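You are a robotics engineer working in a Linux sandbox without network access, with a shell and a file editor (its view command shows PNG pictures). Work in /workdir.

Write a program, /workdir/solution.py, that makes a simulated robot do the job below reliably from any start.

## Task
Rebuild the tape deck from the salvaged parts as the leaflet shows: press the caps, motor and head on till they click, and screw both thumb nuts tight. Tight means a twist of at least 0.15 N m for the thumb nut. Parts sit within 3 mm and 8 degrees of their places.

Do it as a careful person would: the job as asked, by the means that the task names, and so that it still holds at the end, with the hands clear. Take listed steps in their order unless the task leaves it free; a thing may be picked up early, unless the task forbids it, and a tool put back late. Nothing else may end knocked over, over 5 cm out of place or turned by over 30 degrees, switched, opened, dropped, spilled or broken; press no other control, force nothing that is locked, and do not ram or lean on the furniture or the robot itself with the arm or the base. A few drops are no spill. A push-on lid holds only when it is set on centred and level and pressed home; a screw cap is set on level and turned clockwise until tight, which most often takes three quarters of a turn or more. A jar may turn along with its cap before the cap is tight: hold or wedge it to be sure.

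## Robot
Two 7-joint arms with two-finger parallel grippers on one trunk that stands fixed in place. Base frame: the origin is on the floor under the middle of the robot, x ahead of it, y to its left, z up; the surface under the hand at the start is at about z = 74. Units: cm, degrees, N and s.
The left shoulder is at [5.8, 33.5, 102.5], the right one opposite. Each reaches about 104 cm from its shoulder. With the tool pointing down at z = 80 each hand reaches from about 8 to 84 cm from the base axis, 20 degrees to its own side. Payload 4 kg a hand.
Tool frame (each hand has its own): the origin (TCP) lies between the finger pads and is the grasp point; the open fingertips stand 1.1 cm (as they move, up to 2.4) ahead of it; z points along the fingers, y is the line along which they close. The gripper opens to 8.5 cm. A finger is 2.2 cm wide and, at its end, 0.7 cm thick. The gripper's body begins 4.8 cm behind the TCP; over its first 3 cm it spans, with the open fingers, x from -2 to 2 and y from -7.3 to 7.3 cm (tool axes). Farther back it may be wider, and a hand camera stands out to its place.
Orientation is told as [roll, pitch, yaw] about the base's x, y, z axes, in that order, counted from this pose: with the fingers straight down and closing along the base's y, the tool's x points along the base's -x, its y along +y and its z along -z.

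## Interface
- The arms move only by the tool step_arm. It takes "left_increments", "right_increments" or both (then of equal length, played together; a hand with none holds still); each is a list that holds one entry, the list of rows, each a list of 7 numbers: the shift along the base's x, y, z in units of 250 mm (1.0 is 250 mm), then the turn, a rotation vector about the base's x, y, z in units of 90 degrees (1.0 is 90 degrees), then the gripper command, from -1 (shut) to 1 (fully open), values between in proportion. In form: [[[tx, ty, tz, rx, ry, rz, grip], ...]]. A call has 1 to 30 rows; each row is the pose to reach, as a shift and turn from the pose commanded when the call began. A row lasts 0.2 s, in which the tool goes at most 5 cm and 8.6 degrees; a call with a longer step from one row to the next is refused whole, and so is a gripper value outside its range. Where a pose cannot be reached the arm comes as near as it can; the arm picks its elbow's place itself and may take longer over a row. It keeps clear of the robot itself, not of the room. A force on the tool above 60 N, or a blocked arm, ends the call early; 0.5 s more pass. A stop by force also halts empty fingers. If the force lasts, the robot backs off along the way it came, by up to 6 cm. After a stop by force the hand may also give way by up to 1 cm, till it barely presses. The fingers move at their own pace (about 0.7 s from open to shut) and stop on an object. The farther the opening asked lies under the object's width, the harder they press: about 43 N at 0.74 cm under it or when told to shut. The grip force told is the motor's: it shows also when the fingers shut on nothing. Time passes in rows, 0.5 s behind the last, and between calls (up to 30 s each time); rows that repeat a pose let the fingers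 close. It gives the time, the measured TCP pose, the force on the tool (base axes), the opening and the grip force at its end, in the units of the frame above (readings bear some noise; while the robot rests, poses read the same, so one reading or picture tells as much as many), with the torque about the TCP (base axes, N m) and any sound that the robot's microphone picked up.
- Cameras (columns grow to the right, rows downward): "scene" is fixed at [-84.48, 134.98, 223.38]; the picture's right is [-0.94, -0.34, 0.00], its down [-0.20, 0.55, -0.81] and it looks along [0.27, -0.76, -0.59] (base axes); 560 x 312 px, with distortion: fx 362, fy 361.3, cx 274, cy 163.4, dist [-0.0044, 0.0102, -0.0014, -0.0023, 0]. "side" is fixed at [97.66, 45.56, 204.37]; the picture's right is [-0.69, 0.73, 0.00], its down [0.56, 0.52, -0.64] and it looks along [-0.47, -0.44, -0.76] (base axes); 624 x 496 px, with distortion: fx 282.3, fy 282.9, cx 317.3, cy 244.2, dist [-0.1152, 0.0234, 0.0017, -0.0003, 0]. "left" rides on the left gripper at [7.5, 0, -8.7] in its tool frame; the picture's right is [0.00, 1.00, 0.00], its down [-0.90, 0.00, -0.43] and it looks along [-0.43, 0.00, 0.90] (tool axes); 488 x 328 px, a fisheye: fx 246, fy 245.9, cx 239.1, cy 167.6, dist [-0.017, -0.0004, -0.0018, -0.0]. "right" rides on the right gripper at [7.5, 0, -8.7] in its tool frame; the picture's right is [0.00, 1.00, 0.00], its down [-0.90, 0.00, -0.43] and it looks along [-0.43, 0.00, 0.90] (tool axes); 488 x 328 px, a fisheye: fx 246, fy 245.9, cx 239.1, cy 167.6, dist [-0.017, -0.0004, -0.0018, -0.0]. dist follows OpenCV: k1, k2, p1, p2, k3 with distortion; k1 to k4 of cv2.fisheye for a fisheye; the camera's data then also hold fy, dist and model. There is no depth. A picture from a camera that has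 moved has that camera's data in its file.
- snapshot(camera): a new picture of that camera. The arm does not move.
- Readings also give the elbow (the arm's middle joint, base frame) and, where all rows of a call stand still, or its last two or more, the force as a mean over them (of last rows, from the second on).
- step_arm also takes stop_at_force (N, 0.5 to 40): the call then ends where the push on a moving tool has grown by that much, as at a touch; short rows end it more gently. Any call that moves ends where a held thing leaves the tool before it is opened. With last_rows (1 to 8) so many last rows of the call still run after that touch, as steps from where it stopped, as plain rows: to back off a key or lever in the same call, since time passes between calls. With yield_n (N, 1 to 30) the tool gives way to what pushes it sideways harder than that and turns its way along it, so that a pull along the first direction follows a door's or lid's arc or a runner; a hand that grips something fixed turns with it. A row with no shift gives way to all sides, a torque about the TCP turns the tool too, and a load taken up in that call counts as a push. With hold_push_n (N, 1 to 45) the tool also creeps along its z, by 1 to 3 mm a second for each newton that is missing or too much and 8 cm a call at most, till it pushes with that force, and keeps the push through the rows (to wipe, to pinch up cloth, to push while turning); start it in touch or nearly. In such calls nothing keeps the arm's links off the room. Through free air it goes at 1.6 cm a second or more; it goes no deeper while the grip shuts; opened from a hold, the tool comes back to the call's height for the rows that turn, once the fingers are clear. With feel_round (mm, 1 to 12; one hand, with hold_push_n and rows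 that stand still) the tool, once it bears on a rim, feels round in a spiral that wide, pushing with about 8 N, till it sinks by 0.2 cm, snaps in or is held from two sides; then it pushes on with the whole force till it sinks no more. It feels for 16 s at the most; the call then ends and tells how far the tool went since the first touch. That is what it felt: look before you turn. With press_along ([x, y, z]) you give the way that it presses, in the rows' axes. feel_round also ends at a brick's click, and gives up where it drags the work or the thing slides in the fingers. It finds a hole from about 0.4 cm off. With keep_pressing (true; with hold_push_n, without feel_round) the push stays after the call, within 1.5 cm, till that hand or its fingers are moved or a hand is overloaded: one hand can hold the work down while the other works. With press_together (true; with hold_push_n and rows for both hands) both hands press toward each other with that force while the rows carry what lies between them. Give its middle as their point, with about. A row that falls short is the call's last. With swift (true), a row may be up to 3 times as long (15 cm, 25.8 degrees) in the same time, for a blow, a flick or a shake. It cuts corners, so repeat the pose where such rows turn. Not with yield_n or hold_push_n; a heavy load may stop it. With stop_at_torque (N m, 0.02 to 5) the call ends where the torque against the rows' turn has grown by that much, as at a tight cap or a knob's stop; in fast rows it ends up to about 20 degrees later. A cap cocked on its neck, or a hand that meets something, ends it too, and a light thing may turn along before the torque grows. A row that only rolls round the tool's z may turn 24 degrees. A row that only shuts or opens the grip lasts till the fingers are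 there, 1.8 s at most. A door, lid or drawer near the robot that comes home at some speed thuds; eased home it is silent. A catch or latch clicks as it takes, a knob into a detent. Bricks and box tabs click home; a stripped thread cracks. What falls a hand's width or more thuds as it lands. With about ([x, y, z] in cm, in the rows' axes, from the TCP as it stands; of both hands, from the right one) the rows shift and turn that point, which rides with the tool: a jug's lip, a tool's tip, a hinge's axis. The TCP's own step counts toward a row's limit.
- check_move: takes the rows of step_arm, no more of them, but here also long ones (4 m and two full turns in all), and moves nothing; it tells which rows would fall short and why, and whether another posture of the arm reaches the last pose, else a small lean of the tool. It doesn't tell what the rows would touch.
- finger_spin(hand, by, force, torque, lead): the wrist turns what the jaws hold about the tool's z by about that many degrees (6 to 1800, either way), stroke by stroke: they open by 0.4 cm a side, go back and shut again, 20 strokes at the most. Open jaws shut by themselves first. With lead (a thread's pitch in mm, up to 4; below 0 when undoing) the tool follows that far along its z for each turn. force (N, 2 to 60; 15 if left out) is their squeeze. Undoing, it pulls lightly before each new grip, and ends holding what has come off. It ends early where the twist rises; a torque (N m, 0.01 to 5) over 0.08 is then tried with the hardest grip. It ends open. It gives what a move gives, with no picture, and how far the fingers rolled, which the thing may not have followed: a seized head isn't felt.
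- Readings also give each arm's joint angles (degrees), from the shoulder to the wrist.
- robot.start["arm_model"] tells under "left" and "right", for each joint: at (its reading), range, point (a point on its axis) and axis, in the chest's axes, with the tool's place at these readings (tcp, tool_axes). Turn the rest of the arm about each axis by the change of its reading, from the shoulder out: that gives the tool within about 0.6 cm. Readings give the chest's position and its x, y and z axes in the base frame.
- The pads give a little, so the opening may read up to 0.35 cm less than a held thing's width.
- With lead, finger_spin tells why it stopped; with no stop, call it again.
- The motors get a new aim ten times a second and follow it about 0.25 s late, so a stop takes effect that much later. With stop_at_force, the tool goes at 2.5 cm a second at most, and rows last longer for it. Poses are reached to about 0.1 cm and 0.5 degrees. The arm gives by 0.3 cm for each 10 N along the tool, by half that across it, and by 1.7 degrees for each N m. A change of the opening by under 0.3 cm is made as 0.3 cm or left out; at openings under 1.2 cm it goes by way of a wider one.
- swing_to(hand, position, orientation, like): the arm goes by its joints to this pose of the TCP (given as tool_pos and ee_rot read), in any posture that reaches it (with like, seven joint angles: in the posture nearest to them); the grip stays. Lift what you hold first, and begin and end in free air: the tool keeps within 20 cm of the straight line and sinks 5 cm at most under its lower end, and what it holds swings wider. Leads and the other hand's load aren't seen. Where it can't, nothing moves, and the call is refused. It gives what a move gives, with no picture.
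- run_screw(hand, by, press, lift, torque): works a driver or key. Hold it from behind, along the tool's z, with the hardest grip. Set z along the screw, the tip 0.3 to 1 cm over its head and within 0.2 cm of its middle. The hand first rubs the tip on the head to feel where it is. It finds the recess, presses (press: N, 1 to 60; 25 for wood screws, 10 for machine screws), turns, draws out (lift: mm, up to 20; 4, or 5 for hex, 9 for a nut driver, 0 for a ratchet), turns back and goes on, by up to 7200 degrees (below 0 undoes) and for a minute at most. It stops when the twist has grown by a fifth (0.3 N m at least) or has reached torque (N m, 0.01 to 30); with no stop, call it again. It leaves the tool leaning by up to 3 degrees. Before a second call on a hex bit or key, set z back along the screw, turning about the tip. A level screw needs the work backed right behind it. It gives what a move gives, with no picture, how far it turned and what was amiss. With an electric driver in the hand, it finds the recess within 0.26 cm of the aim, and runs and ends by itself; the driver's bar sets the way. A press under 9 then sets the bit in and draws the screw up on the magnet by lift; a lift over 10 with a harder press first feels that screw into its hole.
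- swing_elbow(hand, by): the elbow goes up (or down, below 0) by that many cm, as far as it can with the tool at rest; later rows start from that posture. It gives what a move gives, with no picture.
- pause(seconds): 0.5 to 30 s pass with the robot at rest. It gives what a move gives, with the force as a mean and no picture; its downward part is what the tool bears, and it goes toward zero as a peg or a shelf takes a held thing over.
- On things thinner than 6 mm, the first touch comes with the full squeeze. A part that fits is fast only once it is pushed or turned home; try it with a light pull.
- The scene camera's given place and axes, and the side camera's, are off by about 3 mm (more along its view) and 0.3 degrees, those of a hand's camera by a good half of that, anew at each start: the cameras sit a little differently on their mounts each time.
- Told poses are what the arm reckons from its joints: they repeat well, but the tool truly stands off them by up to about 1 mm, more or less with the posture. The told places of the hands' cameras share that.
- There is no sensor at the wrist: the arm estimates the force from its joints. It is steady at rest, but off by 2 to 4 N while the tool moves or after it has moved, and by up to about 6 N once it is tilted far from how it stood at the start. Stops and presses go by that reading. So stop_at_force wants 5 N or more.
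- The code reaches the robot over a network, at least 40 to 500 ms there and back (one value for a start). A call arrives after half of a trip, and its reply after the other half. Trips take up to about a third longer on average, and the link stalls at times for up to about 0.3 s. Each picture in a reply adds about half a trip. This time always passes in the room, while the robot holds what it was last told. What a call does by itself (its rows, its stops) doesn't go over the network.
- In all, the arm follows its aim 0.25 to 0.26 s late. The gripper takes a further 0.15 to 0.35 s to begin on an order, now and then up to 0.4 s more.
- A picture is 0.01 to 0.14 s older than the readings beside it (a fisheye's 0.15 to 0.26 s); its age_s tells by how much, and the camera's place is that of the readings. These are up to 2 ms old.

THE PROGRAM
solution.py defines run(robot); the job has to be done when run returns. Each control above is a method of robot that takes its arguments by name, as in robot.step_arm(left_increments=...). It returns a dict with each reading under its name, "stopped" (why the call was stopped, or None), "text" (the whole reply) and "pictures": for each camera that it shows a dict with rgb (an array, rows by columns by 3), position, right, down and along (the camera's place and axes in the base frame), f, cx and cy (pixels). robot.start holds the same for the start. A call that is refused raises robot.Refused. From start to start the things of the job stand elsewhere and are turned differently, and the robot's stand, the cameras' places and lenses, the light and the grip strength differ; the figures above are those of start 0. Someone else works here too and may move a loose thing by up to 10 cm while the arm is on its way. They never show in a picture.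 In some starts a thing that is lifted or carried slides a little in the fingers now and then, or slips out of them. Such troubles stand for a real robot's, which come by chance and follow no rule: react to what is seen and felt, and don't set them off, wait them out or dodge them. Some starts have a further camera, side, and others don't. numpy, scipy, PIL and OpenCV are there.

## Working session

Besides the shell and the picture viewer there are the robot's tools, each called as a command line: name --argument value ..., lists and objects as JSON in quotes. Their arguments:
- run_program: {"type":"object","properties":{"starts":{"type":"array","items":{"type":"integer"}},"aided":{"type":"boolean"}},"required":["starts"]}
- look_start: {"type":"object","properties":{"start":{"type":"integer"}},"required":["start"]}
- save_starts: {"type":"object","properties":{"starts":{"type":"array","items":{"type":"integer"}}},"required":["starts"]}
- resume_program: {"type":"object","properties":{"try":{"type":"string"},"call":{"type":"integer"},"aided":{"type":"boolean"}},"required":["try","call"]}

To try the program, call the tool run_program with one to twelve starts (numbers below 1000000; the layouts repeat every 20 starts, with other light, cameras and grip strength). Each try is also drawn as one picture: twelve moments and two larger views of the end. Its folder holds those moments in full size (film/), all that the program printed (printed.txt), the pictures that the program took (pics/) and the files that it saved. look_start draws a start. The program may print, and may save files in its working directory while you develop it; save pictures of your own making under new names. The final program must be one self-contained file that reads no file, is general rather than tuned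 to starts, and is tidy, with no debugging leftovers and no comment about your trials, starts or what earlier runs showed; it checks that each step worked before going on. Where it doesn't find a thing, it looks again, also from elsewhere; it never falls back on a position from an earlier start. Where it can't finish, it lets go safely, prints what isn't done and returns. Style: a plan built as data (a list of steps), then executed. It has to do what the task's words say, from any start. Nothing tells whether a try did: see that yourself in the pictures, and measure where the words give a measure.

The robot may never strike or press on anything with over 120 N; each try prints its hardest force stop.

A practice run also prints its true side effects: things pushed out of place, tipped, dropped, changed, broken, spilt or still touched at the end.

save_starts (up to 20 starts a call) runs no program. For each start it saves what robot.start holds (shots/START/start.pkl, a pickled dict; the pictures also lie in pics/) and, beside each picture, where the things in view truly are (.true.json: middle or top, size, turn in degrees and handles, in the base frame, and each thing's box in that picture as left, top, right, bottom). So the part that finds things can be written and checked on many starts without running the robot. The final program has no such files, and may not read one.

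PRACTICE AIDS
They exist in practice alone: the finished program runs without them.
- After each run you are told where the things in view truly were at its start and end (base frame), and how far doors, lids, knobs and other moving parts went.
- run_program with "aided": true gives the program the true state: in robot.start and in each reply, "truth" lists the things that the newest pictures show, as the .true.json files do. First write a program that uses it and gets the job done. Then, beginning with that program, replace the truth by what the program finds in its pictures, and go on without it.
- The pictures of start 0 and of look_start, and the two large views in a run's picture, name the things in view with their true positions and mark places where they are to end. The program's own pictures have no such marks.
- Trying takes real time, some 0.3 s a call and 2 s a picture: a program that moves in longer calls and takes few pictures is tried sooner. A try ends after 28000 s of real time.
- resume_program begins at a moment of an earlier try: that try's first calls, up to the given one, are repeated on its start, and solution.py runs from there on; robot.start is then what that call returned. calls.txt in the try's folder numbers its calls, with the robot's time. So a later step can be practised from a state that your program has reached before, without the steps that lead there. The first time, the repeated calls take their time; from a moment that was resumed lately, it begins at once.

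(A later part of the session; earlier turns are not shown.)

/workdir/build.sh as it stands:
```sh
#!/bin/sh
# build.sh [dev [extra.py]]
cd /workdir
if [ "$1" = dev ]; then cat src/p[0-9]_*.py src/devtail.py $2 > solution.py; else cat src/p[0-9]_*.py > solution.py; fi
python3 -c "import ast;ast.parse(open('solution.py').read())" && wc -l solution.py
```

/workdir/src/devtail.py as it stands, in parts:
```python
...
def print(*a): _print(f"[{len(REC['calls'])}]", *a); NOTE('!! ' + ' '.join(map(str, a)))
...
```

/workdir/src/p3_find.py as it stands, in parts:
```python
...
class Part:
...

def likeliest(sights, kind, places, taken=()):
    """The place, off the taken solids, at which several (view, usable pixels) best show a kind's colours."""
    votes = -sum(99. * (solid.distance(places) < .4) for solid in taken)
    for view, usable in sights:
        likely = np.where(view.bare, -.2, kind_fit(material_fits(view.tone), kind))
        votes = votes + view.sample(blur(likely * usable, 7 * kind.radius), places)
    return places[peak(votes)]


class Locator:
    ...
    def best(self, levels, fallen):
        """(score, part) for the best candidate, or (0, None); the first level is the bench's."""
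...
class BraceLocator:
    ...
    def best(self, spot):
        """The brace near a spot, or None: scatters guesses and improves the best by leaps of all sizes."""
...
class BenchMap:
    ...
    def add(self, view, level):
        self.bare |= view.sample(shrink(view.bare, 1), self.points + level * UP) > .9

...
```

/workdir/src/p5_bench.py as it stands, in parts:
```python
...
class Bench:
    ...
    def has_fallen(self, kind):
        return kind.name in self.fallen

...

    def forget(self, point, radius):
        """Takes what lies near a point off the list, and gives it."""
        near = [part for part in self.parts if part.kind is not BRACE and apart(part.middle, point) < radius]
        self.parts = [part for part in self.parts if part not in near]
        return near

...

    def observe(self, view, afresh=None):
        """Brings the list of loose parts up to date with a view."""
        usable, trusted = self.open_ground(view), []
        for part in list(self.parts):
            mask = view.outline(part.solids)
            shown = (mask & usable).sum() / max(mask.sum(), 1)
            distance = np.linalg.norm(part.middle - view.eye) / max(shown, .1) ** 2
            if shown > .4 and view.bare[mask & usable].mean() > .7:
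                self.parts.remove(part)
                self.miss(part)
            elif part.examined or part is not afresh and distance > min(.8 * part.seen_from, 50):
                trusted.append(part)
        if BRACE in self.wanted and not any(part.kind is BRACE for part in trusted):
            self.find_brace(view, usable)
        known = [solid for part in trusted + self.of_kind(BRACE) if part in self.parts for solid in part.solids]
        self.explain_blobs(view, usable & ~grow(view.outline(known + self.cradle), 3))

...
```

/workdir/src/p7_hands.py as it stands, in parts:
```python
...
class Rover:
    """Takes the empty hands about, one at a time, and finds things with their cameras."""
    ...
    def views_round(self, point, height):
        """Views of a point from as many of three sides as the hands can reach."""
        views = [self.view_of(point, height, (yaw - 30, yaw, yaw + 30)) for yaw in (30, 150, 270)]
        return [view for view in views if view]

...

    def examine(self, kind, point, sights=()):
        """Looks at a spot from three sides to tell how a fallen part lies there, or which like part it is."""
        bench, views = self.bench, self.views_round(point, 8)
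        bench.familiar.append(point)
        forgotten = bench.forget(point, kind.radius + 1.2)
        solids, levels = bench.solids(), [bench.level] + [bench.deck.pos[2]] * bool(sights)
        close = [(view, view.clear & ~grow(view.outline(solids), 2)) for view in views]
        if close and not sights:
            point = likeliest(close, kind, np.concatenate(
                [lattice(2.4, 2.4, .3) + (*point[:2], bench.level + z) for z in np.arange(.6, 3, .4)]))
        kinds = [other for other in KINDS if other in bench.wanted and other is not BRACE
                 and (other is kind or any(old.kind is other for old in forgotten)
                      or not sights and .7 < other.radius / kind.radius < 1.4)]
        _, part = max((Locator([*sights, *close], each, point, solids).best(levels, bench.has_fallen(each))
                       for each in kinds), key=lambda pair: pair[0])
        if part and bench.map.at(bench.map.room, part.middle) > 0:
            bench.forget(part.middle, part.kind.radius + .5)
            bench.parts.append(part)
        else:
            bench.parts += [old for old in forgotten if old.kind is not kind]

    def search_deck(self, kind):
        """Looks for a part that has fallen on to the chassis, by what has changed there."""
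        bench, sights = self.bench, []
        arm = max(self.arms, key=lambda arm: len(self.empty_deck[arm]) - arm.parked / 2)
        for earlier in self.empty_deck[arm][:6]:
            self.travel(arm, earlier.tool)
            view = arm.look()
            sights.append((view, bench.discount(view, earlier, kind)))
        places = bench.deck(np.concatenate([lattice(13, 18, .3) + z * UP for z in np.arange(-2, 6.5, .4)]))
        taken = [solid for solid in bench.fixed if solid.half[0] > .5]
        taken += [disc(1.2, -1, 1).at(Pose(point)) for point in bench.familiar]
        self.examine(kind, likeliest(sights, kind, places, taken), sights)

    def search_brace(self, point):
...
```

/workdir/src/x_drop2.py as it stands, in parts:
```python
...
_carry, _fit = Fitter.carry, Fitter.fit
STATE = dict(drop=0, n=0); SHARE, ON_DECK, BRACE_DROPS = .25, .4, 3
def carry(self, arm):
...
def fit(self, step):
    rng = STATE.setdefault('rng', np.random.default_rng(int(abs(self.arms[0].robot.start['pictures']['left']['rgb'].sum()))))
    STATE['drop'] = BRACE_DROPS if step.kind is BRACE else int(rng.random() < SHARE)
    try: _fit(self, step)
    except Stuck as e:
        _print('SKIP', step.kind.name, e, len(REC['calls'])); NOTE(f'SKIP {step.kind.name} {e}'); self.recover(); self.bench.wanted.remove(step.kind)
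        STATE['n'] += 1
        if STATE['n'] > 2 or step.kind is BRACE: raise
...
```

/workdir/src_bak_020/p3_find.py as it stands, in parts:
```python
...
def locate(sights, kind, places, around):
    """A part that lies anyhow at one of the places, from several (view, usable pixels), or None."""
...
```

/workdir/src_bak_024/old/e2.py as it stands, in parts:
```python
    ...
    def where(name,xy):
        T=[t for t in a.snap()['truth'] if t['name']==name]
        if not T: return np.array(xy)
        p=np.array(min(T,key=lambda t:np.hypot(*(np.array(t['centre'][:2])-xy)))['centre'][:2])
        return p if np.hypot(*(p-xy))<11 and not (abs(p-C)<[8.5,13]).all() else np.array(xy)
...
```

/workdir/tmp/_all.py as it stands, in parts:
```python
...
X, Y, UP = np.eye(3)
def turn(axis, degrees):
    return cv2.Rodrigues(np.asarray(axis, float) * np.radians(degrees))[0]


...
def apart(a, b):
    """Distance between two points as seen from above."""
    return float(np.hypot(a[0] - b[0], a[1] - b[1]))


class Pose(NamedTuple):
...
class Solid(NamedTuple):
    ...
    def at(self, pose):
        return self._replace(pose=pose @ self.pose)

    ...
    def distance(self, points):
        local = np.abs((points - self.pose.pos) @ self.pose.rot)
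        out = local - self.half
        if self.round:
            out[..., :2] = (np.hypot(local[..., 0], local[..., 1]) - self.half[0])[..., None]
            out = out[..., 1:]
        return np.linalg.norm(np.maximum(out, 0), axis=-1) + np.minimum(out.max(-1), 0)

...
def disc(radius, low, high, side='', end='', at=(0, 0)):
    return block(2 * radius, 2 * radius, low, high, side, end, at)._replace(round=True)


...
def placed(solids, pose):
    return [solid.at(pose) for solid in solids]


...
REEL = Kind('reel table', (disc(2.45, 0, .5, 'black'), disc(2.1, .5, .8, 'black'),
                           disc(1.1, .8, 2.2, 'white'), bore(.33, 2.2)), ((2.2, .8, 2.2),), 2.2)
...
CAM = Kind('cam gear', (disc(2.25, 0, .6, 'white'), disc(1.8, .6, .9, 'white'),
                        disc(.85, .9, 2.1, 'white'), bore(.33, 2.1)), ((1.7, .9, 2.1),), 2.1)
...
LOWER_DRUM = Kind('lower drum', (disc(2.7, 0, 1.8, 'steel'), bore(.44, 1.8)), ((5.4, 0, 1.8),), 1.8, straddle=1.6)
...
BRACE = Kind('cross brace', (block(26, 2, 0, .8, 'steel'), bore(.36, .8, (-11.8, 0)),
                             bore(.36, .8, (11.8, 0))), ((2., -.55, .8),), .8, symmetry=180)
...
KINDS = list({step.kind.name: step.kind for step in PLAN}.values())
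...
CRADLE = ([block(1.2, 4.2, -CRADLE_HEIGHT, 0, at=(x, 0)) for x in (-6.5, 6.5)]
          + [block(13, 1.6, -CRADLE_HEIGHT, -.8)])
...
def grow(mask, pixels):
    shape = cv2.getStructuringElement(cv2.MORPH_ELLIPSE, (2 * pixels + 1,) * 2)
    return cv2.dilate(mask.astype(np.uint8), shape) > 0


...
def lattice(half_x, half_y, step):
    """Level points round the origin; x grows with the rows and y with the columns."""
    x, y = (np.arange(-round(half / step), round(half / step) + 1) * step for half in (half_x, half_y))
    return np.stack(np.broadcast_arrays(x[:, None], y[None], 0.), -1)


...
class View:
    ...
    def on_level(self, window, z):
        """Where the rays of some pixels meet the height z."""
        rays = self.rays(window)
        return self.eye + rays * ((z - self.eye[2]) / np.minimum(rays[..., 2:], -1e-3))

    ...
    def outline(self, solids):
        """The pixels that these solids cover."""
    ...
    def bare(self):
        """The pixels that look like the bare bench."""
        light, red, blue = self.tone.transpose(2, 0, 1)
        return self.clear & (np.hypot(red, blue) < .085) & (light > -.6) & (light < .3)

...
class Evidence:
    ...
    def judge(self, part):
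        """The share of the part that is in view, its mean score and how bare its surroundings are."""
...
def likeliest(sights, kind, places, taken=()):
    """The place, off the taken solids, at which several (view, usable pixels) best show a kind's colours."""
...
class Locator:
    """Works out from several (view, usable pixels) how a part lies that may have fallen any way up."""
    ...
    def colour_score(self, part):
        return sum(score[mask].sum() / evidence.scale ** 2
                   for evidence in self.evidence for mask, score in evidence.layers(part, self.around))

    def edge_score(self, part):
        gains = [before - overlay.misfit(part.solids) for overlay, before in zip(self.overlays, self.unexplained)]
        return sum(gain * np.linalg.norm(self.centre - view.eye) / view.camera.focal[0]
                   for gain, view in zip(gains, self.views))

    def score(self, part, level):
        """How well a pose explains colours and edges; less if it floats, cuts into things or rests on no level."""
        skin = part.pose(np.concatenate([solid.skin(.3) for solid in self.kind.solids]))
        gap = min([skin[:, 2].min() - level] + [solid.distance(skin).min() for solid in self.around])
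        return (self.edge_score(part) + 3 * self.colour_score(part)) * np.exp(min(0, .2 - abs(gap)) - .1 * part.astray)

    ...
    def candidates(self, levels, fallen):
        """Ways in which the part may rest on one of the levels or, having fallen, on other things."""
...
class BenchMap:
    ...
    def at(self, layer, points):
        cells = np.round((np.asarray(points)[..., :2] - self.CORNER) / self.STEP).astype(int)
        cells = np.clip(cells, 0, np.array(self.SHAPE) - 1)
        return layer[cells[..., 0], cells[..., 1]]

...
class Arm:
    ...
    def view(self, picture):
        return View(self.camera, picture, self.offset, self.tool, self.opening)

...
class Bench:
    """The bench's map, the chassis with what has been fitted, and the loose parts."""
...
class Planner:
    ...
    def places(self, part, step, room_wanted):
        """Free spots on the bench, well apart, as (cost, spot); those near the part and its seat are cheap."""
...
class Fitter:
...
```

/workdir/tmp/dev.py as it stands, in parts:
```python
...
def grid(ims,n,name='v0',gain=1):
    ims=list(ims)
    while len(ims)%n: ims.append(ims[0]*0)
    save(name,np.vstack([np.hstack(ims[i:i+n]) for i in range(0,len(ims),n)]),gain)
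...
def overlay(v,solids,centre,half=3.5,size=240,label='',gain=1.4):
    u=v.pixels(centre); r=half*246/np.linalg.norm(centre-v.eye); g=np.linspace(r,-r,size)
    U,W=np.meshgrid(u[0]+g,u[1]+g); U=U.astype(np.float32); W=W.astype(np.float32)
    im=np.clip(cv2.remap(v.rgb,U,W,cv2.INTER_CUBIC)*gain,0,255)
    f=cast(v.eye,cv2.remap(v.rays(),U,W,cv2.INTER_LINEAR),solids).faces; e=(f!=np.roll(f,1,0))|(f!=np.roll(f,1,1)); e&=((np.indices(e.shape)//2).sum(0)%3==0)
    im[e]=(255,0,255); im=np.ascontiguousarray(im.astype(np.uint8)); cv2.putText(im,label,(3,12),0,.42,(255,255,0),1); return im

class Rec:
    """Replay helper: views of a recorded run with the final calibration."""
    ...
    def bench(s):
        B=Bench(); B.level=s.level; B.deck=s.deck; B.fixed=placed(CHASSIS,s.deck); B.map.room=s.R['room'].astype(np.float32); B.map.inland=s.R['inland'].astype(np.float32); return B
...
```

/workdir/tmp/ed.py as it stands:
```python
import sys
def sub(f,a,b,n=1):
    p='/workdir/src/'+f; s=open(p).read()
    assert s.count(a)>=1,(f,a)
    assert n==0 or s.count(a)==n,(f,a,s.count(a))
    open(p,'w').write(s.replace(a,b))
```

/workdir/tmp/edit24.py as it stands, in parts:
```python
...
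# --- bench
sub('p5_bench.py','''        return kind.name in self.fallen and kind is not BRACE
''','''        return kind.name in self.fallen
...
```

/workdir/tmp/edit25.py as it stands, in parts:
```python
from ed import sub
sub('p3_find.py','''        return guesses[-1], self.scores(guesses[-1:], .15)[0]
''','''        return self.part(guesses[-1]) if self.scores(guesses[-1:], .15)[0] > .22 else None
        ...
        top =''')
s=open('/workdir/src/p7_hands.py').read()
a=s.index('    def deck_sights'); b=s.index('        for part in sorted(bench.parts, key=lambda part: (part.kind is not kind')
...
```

```bash
cd /workdir && awk '$1>=134 && $1<=400' runs/024_start76/trace.txt | grep -E 'examine|!!|plan' | cut -c1-200; awk '$1>=161 && $1<=340' runs/024_start82/trace.txt | grep -E 'examine|!!|plan' | cut -c1-200; grep -B3 -A3 'fell short' runs/024_start82/trace.txt | cut -c1-250
```

```text
134 !! reel table: TEST
146    examine reel table at [36.8  19.73 75.11]: ['reel table [36.88 19.79 75.11] lean 0'] truth {((36.9, 19.8, 75.1), 0)} 6s
163    examine reel table at [ 30.32 -10.59  75.25]: [] truth {((30.4, -10.7, 75.5), 130)} 8s
175    examine reel table at [30.76 -6.84 75.2 ]: [] truth {((30.4, -10.7, 75.5), 130)} 22s
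203    examine DECK reel table at [ 39.1  -17.98  83.  ]: ['drum cap [ 37.21 -15.91  74.7 ] lean 0'] truth {((30.4, -10.7, 75.5), 130)} 4s
223    examine reel table at [ 30.31 -10.69  75.54]: [] truth {((30.4, -10.7, 75.5), 130)} 6s
254    examine DECK reel table at [ 64.6  -17.95  83.  ]: [] truth set() 4s
273    examine reel table at [ 30.36 -10.63  75.54]: [] truth {((30.4, -10.7, 75.5), 130)} 6s
285    examine reel table at [35.   -0.81 75.25]: ['upper drum [35.57  1.15 74.81] lean 0'] truth {((30.4, -10.7, 75.5), 130)} 6s
341    examine reel table at [ 30.49 -10.67  75.54]: [] truth {((30.4, -10.7, 75.5), 130)} 8s
366    examine reel table at [ 29.47 -11.31  75.54]: ['reel table [ 30.22 -10.69  75.54] lean 128'] truth {((30.4, -10.7, 75.5), 130)} 7s
366 plan reel table at [36.88 19.79 75.11] lean 0: left final pick (-120, 0) held [0.   0.   3.45] open 3.7 put (-120, 0) [47.97  6.23 80.05] cruise 85.3 0.3s
371 plan reel table at [36.9  19.81 75.11] lean 0: left final pick (-120, 0) held [0.   0.   3.45] open 3.7 put (-120, 0) [47.97  6.23 80.05] cruise 85.3 0.3s
388 plan reel table at [ 30.22 -10.69  75.54] lean 128: right stage pick (-127, -25) held [-0.24  0.    1.05] open 6.4 put (-87, 68) [ 44.57 -46.49  76.03] cruise 79.1 1.8s
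396 plan reel table at [ 30.42 -10.55  75.54] lean 128: right stage pick (-126, -25) held [-0.24 -0.    1.05] open 6.4 put (-86, 68) [ 44.58 -46.49  76.03] cruise 79.1 1.3s
161 !! reel table: TEST
178    examine reel table at [59.17 20.79 75.18]: [] truth {((58.2, 21.2, 76.2), 31)} 8s
193    examine reel table at [55.88 19.97 75.18]: ['cam gear [55.89 22.96 75.04] lean 0'] truth {((58.2, 21.2, 76.2), 31)} 9s
208    examine reel table at [57.76 21.52 75.09]: ['cam gear [55.83 22.93 75.04] lean 0'] truth {((58.2, 21.2, 76.2), 31)} 7s
223    examine reel table at [58.02 21.41 75.09]: ['cam gear [55.84 22.93 75.04] lean 0'] truth {((58.2, 21.2, 76.2), 31)} 7s
238    examine reel table at [57.97 21.78 75.52]: ['cam gear [55.82 22.93 75.04] lean 0'] truth {((58.2, 21.2, 76.2), 31)} 6s
266    examine DECK reel table at [64.88  7.96 82.98]: [] truth {((58.2, 21.2, 76.2), 31)} 4s
293    examine DECK reel table at [39.08  7.92 82.98]: [] truth {((48.0, -3.8, 77.7), 0)} 4s
313    examine reel table at [58.45 19.29 75.18]: ['reel table [58.11 21.22 76.18] lean 31*'] truth {((58.2, 21.2, 76.2), 31)} 28s
313 plan reel table at [58.11 21.22 76.18] lean 31: left stage pick (170, 0) held [-0.11 -0.06  1.33] open 6.4 put (-130, 28) [49.01 19.68 76.56] cruise 78.6 2.1s
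318 plan reel table at [58.1  21.18 76.18] lean 31: left stage pick (159, 0) held [-0.13 -0.03  2.08] open 6.4 put (69, 30) [44.94 18.28 76.56] cruise 80.8 2.8s
751    # step_arm None ['right hand out of reach, approached as far as the arm can: row 1 (row 1: joint 6, 7 at its end (1 is at the shoulder); short by 0.2 cm and 5.0 degrees)']
752    # step_arm None ['right hand out of reach, approached as far as the arm can: row 1 (row 1: joint 6, 7 at its end (1 is at the shoulder); short by 0.2 cm and 5.0 degrees)']
753    # step_arm None ['right hand out of reach, approached as far as the arm can: row 1 (row 1: joint 6, 7 at its end (1 is at the shoulder); short by 0.3 cm and 5.0 degrees)']
753 !! audio head: the arm fell short
774    examine audio head at [ 54.48 -29.24  74.78]: ['audio head [ 54.43 -29.32  74.78] lean 90'] truth {((54.4, -29.3, 74.8), 90)} 2s
774 plan audio head at [ 54.43 -29.32  74.78] lean 90: right stage pick (-88, 55) held [0.61 0.   3.79] open 3.1 put (-108, -35) [ 57.54 -28.48  77.44] cruise 80.0 1.6s
780 plan audio head at [ 54.49 -29.36  74.78] lean 90: right stage pick (-88, 55) held [ 0.61 -0.    3.79] open 3.1 put (-108, -35) [ 57.54 -28.48  77.44] cruise 80.0 1.6s
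```

```bash
cd /workdir/tmp && cat > c76.py <<'EOF'
from dev import *
r=Rec('024_start76'); B=r.bench(); vs=[n for n in r.views if 146<n<=163]; print(vs); pt=np.array([30.32,-10.59,75.25])
close=[(r.views[n],r.views[n].clear) for n in vs[-3:]]
point=likeliest(close,REEL,np.concatenate([lattice(2.4,2.4,.3)+(*pt[:2],74+z) for z in np.arange(.6,3,.4)])); print(point)
L=Locator(close,REEL,point,[])
C=sorted([(L.score(p,74.),p) for p in L.candidates([74.],True)],key=lambda x:-x[0])
for sc,p in C: print(round(sc),p.middle,round(p.lean),round(L.edge_score(p)),round(L.colour_score(p),1),np.array([e.judge(p) for e in L.evidence])[:,:2].ravel())
p=C[0][1]; print(B.map.at(B.map.room,p.middle))
grid([overlay(v,p.solids,p.middle,6,330) for v,_ in close]+[cv2.resize(v.bare[...,None]*np.ones(3)*255,(330,330)) for v,_ in close],3)
EOF
python3 c76.py
```

```text
[152, 155, 159, 163]
[ 30.02 -11.19  75.  ]
95 [ 28.77 -11.69  75.09] 180 31 21.5 [1.   0.25 1.   0.58 1.   0.26]
74 [ 29.34 -11.08  75.11] 0 28 15.4 [1.   0.28 1.   0.47 1.   0.15]
73 [ 29.93 -10.74  75.54] 128 6 22.5 [1.   0.48 1.   0.57 1.   0.49]
71 [ 28.08 -11.23  75.54] 128 11 20.0 [1.   0.32 1.   0.59 1.   0.31]
43.5625
```

View /workdir/tmp/v0.png

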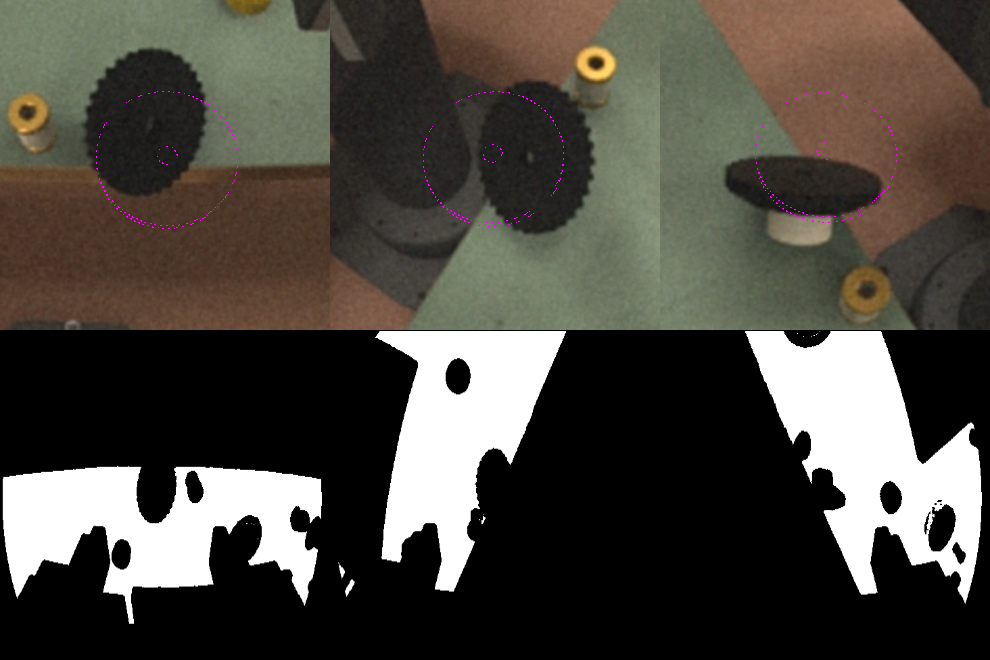

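```bash
cd /workdir/tmp && cat > edit26.py <<'EOF'
from ed import sub
s=open('/workdir/src/p7_hands.py').read()
a=s.index('    def examine('); b=s.index('    def search_deck(')
s=s[:a]+'''    def examine(self, kind, point, sights=()):
        """Looks at a spot from three sides to tell how a fallen part lies there, or which like part it is."""
        bench, views = self.bench, self.views_round(point, 8)
        bench.familiar.append(point)
        forgotten = bench.forget(point, kind.radius + 1.2, spare=lambda part: part.examined and part.kind is not kind)
        kinds = [other for other in KINDS if other in bench.wanted and other is not BRACE
                 and (other is kind or any(old.kind is other for old in forgotten)
                      or not sights and .7 < other.radius / kind.radius < 1.4)]
        part = bench.locate(kind, kinds, point, views, sights)
        if part is None:
            bench.parts += [old for old in forgotten if old.kind is not kind]
        elif part.kind is not kind:                 # the one sought may lean on it
            bench.locate(kind, [kind], point, views, sights)

'''+s[b:]
open('/workdir/src/p7_hands.py','w').write(s)
sub('p7_hands.py','''        taken = [solid for solid in bench.fixed if solid.half[0] > .5]
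        taken += [disc(1.2, -1, 1).at(Pose(point)) for point in bench.familiar]
        self.examine(kind, likeliest(sights, kind, places, taken), sights)
''','''        gaps = np.min([solid.distance(places) for solid in bench.fixed if solid.half[0] > .5]
                      + [places[..., 2] - bench.level], axis=0)
        possible = (gaps > .4) & (gaps < kind.radius + 1.2)
        for point in bench.familiar:
            possible &= np.linalg.norm(places - point, axis=-1) > 1.5
        self.examine(kind, likeliest(sights, kind, places, possible), sights)
''')
sub('p3_find.py','''def likeliest(sights, kind, places, taken=()):
    """The place, off the taken solids, at which several (view, usable pixels) best show a kind's colours."""
    votes = -sum(99. * (solid.distance(places) < .4) for solid in taken)
''','''def likeliest(sights, kind, places, possible=True):
    """The possible place at which several (view, usable pixels) best show the colours of a kind."""
    votes = np.where(possible, 0., -np.inf)
''')
sub('p5_bench.py','''    def forget(self, point, radius):
        """Takes what lies near a point off the list, and gives it."""
        near = [part for part in self.parts if part.kind is not BRACE and apart(part.middle, point) < radius]
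''','''    def forget(self, point, radius, sought):
        """Takes what lies near a point off the list and gives it; other kinds stay if they were examined."""
        near = [part for part in self.parts if part.kind is not BRACE and apart(part.middle, point) < radius
                and (part.kind is sought or not part.examined)]
''')
sub('p7_hands.py',''', spare=lambda part: part.examined and part.kind is not kind)''',''', kind)''')
sub('p5_bench.py','''    def observe(self, view, afresh=None):
''','''    def locate(self, sought, kinds, point, views, deck_sights):
        """Lists and gives the part of one of some kinds that best explains close views of a spot, if any."""
        solids, levels = self.solids(), [self.level] + [self.deck.pos[2]] * bool(deck_sights)
        close = [(view, view.clear & ~grow(view.outline(solids), 2)
                  & (self.map.at(self.map.inland, view.on_level(np.s_[:, :], self.level)) > 0)) for view in views]
        if close and not deck_sights:
            point = likeliest(close, sought, np.concatenate(
                [lattice(2.4, 2.4, .3) + (*point[:2], self.level + z) for z in np.arange(.6, 3, .4)]))
        _, part = max((Locator([*deck_sights, *close], kind, point, solids).best(levels, self.has_fallen(kind))
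                       for kind in kinds), key=lambda pair: pair[0])
        if part is None or self.map.at(self.map.room, part.middle) == 0:
            return None
        self.forget(part.middle, part.kind.radius + .5, part.kind)
        self.parts.append(part)
        return part

    def observe(self, view, afresh=None):
''')
EOF
python3 edit26.py; cat > c76.py <<'EOF'
from dev import *
r=Rec('024_start76'); B=r.bench(); B.fallen.add(REEL.name)
for a,b,pt in ((146,163,[30.32,-10.59,75.25]),(205,223,[30.31,-10.69,75.5]),(256,273,[30.36,-10.63,75.5])):
    vs=[n for n in r.views if a<n<=b][-3:]; B.parts=[]
    p=B.locate(REEL,[REEL,CAM,LOWER_DRUM],np.array(pt),[r.views[n] for n in vs],()); print(p and (p.kind.name,p.middle,p.lean))
r=Rec('024_start82'); B=r.bench(); B.fallen.add(REEL.name); Rv=Rover(list(r.arms.values()),B)
for a,b,pt in ((161,178,[59.17,20.79,75.18]),(178,193,[55.88,19.97,75.18]),(193,208,[57.76,21.52,75.09])):
    vs=[n for n in r.views if a<n<=b][-3:]; Rv.views_round=lambda *a:[r.views[n] for n in vs]
    br=Part(BRACE,Pose(r.deck([10.5,29,-1.2]),turn(UP,90))); B.cradle=placed(CRADLE,br.pose); B.parts=[br]
    Rv.examine(REEL,np.array(pt)); print([(p.kind.name,p.middle,round(p.lean),p.astray) for p in B.parts[1:]])
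EOF
python3 c76.py
```

```text
('reel table', array([ 30.64, -10.66,  75.54]), np.float64(128.45370921670596))
('reel table', array([ 30.61, -10.66,  75.54]), np.float64(128.45370921670596))
('reel table', array([ 30.61, -10.65,  75.54]), np.float64(128.45370921670596))
[('cam gear', array([55.82, 22.97, 75.04]), 0, np.False_), ('reel table', array([58.12, 21.2 , 76.2 ]), 31, True)]
[('cam gear', array([55.89, 22.96, 75.04]), 0, np.False_), ('reel table', array([58.13, 21.22, 76.2 ]), 30, True)]
[('cam gear', array([55.83, 22.93, 75.04]), 0, np.False_), ('reel table', array([58.12, 21.2 , 76.2 ]), 31, True)]
```

```bash
cd /workdir && cat >> src/x_drop2.py <<'EOF'
_next = Planner.next_hop
def next_hop(self, part, step):
    if STATE.get('force') and part.examined and part.lean > 1 and part.kind is not BRACE:
        self.margin = 0.
        if part.seen_from == 0: STATE['force'] = False
        return None
    return _next(self, part, step)
Planner.next_hop = next_hop
def fit2(self, step):
    STATE['force'] = 'rng' in STATE and STATE['rng'].random() < .6
    fit(self, step)
Fitter.fit = fit2
EOF
sed -i 's/SHARE, ON_DECK, BRACE_DROPS = .25, .4, 3/SHARE, ON_DECK, BRACE_DROPS = .3, .4, 3/' src/x_drop2.py; ./build.sh dev src/x_drop2.py; cp -r src src_bak_025
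```

```text
2321 solution.py
```

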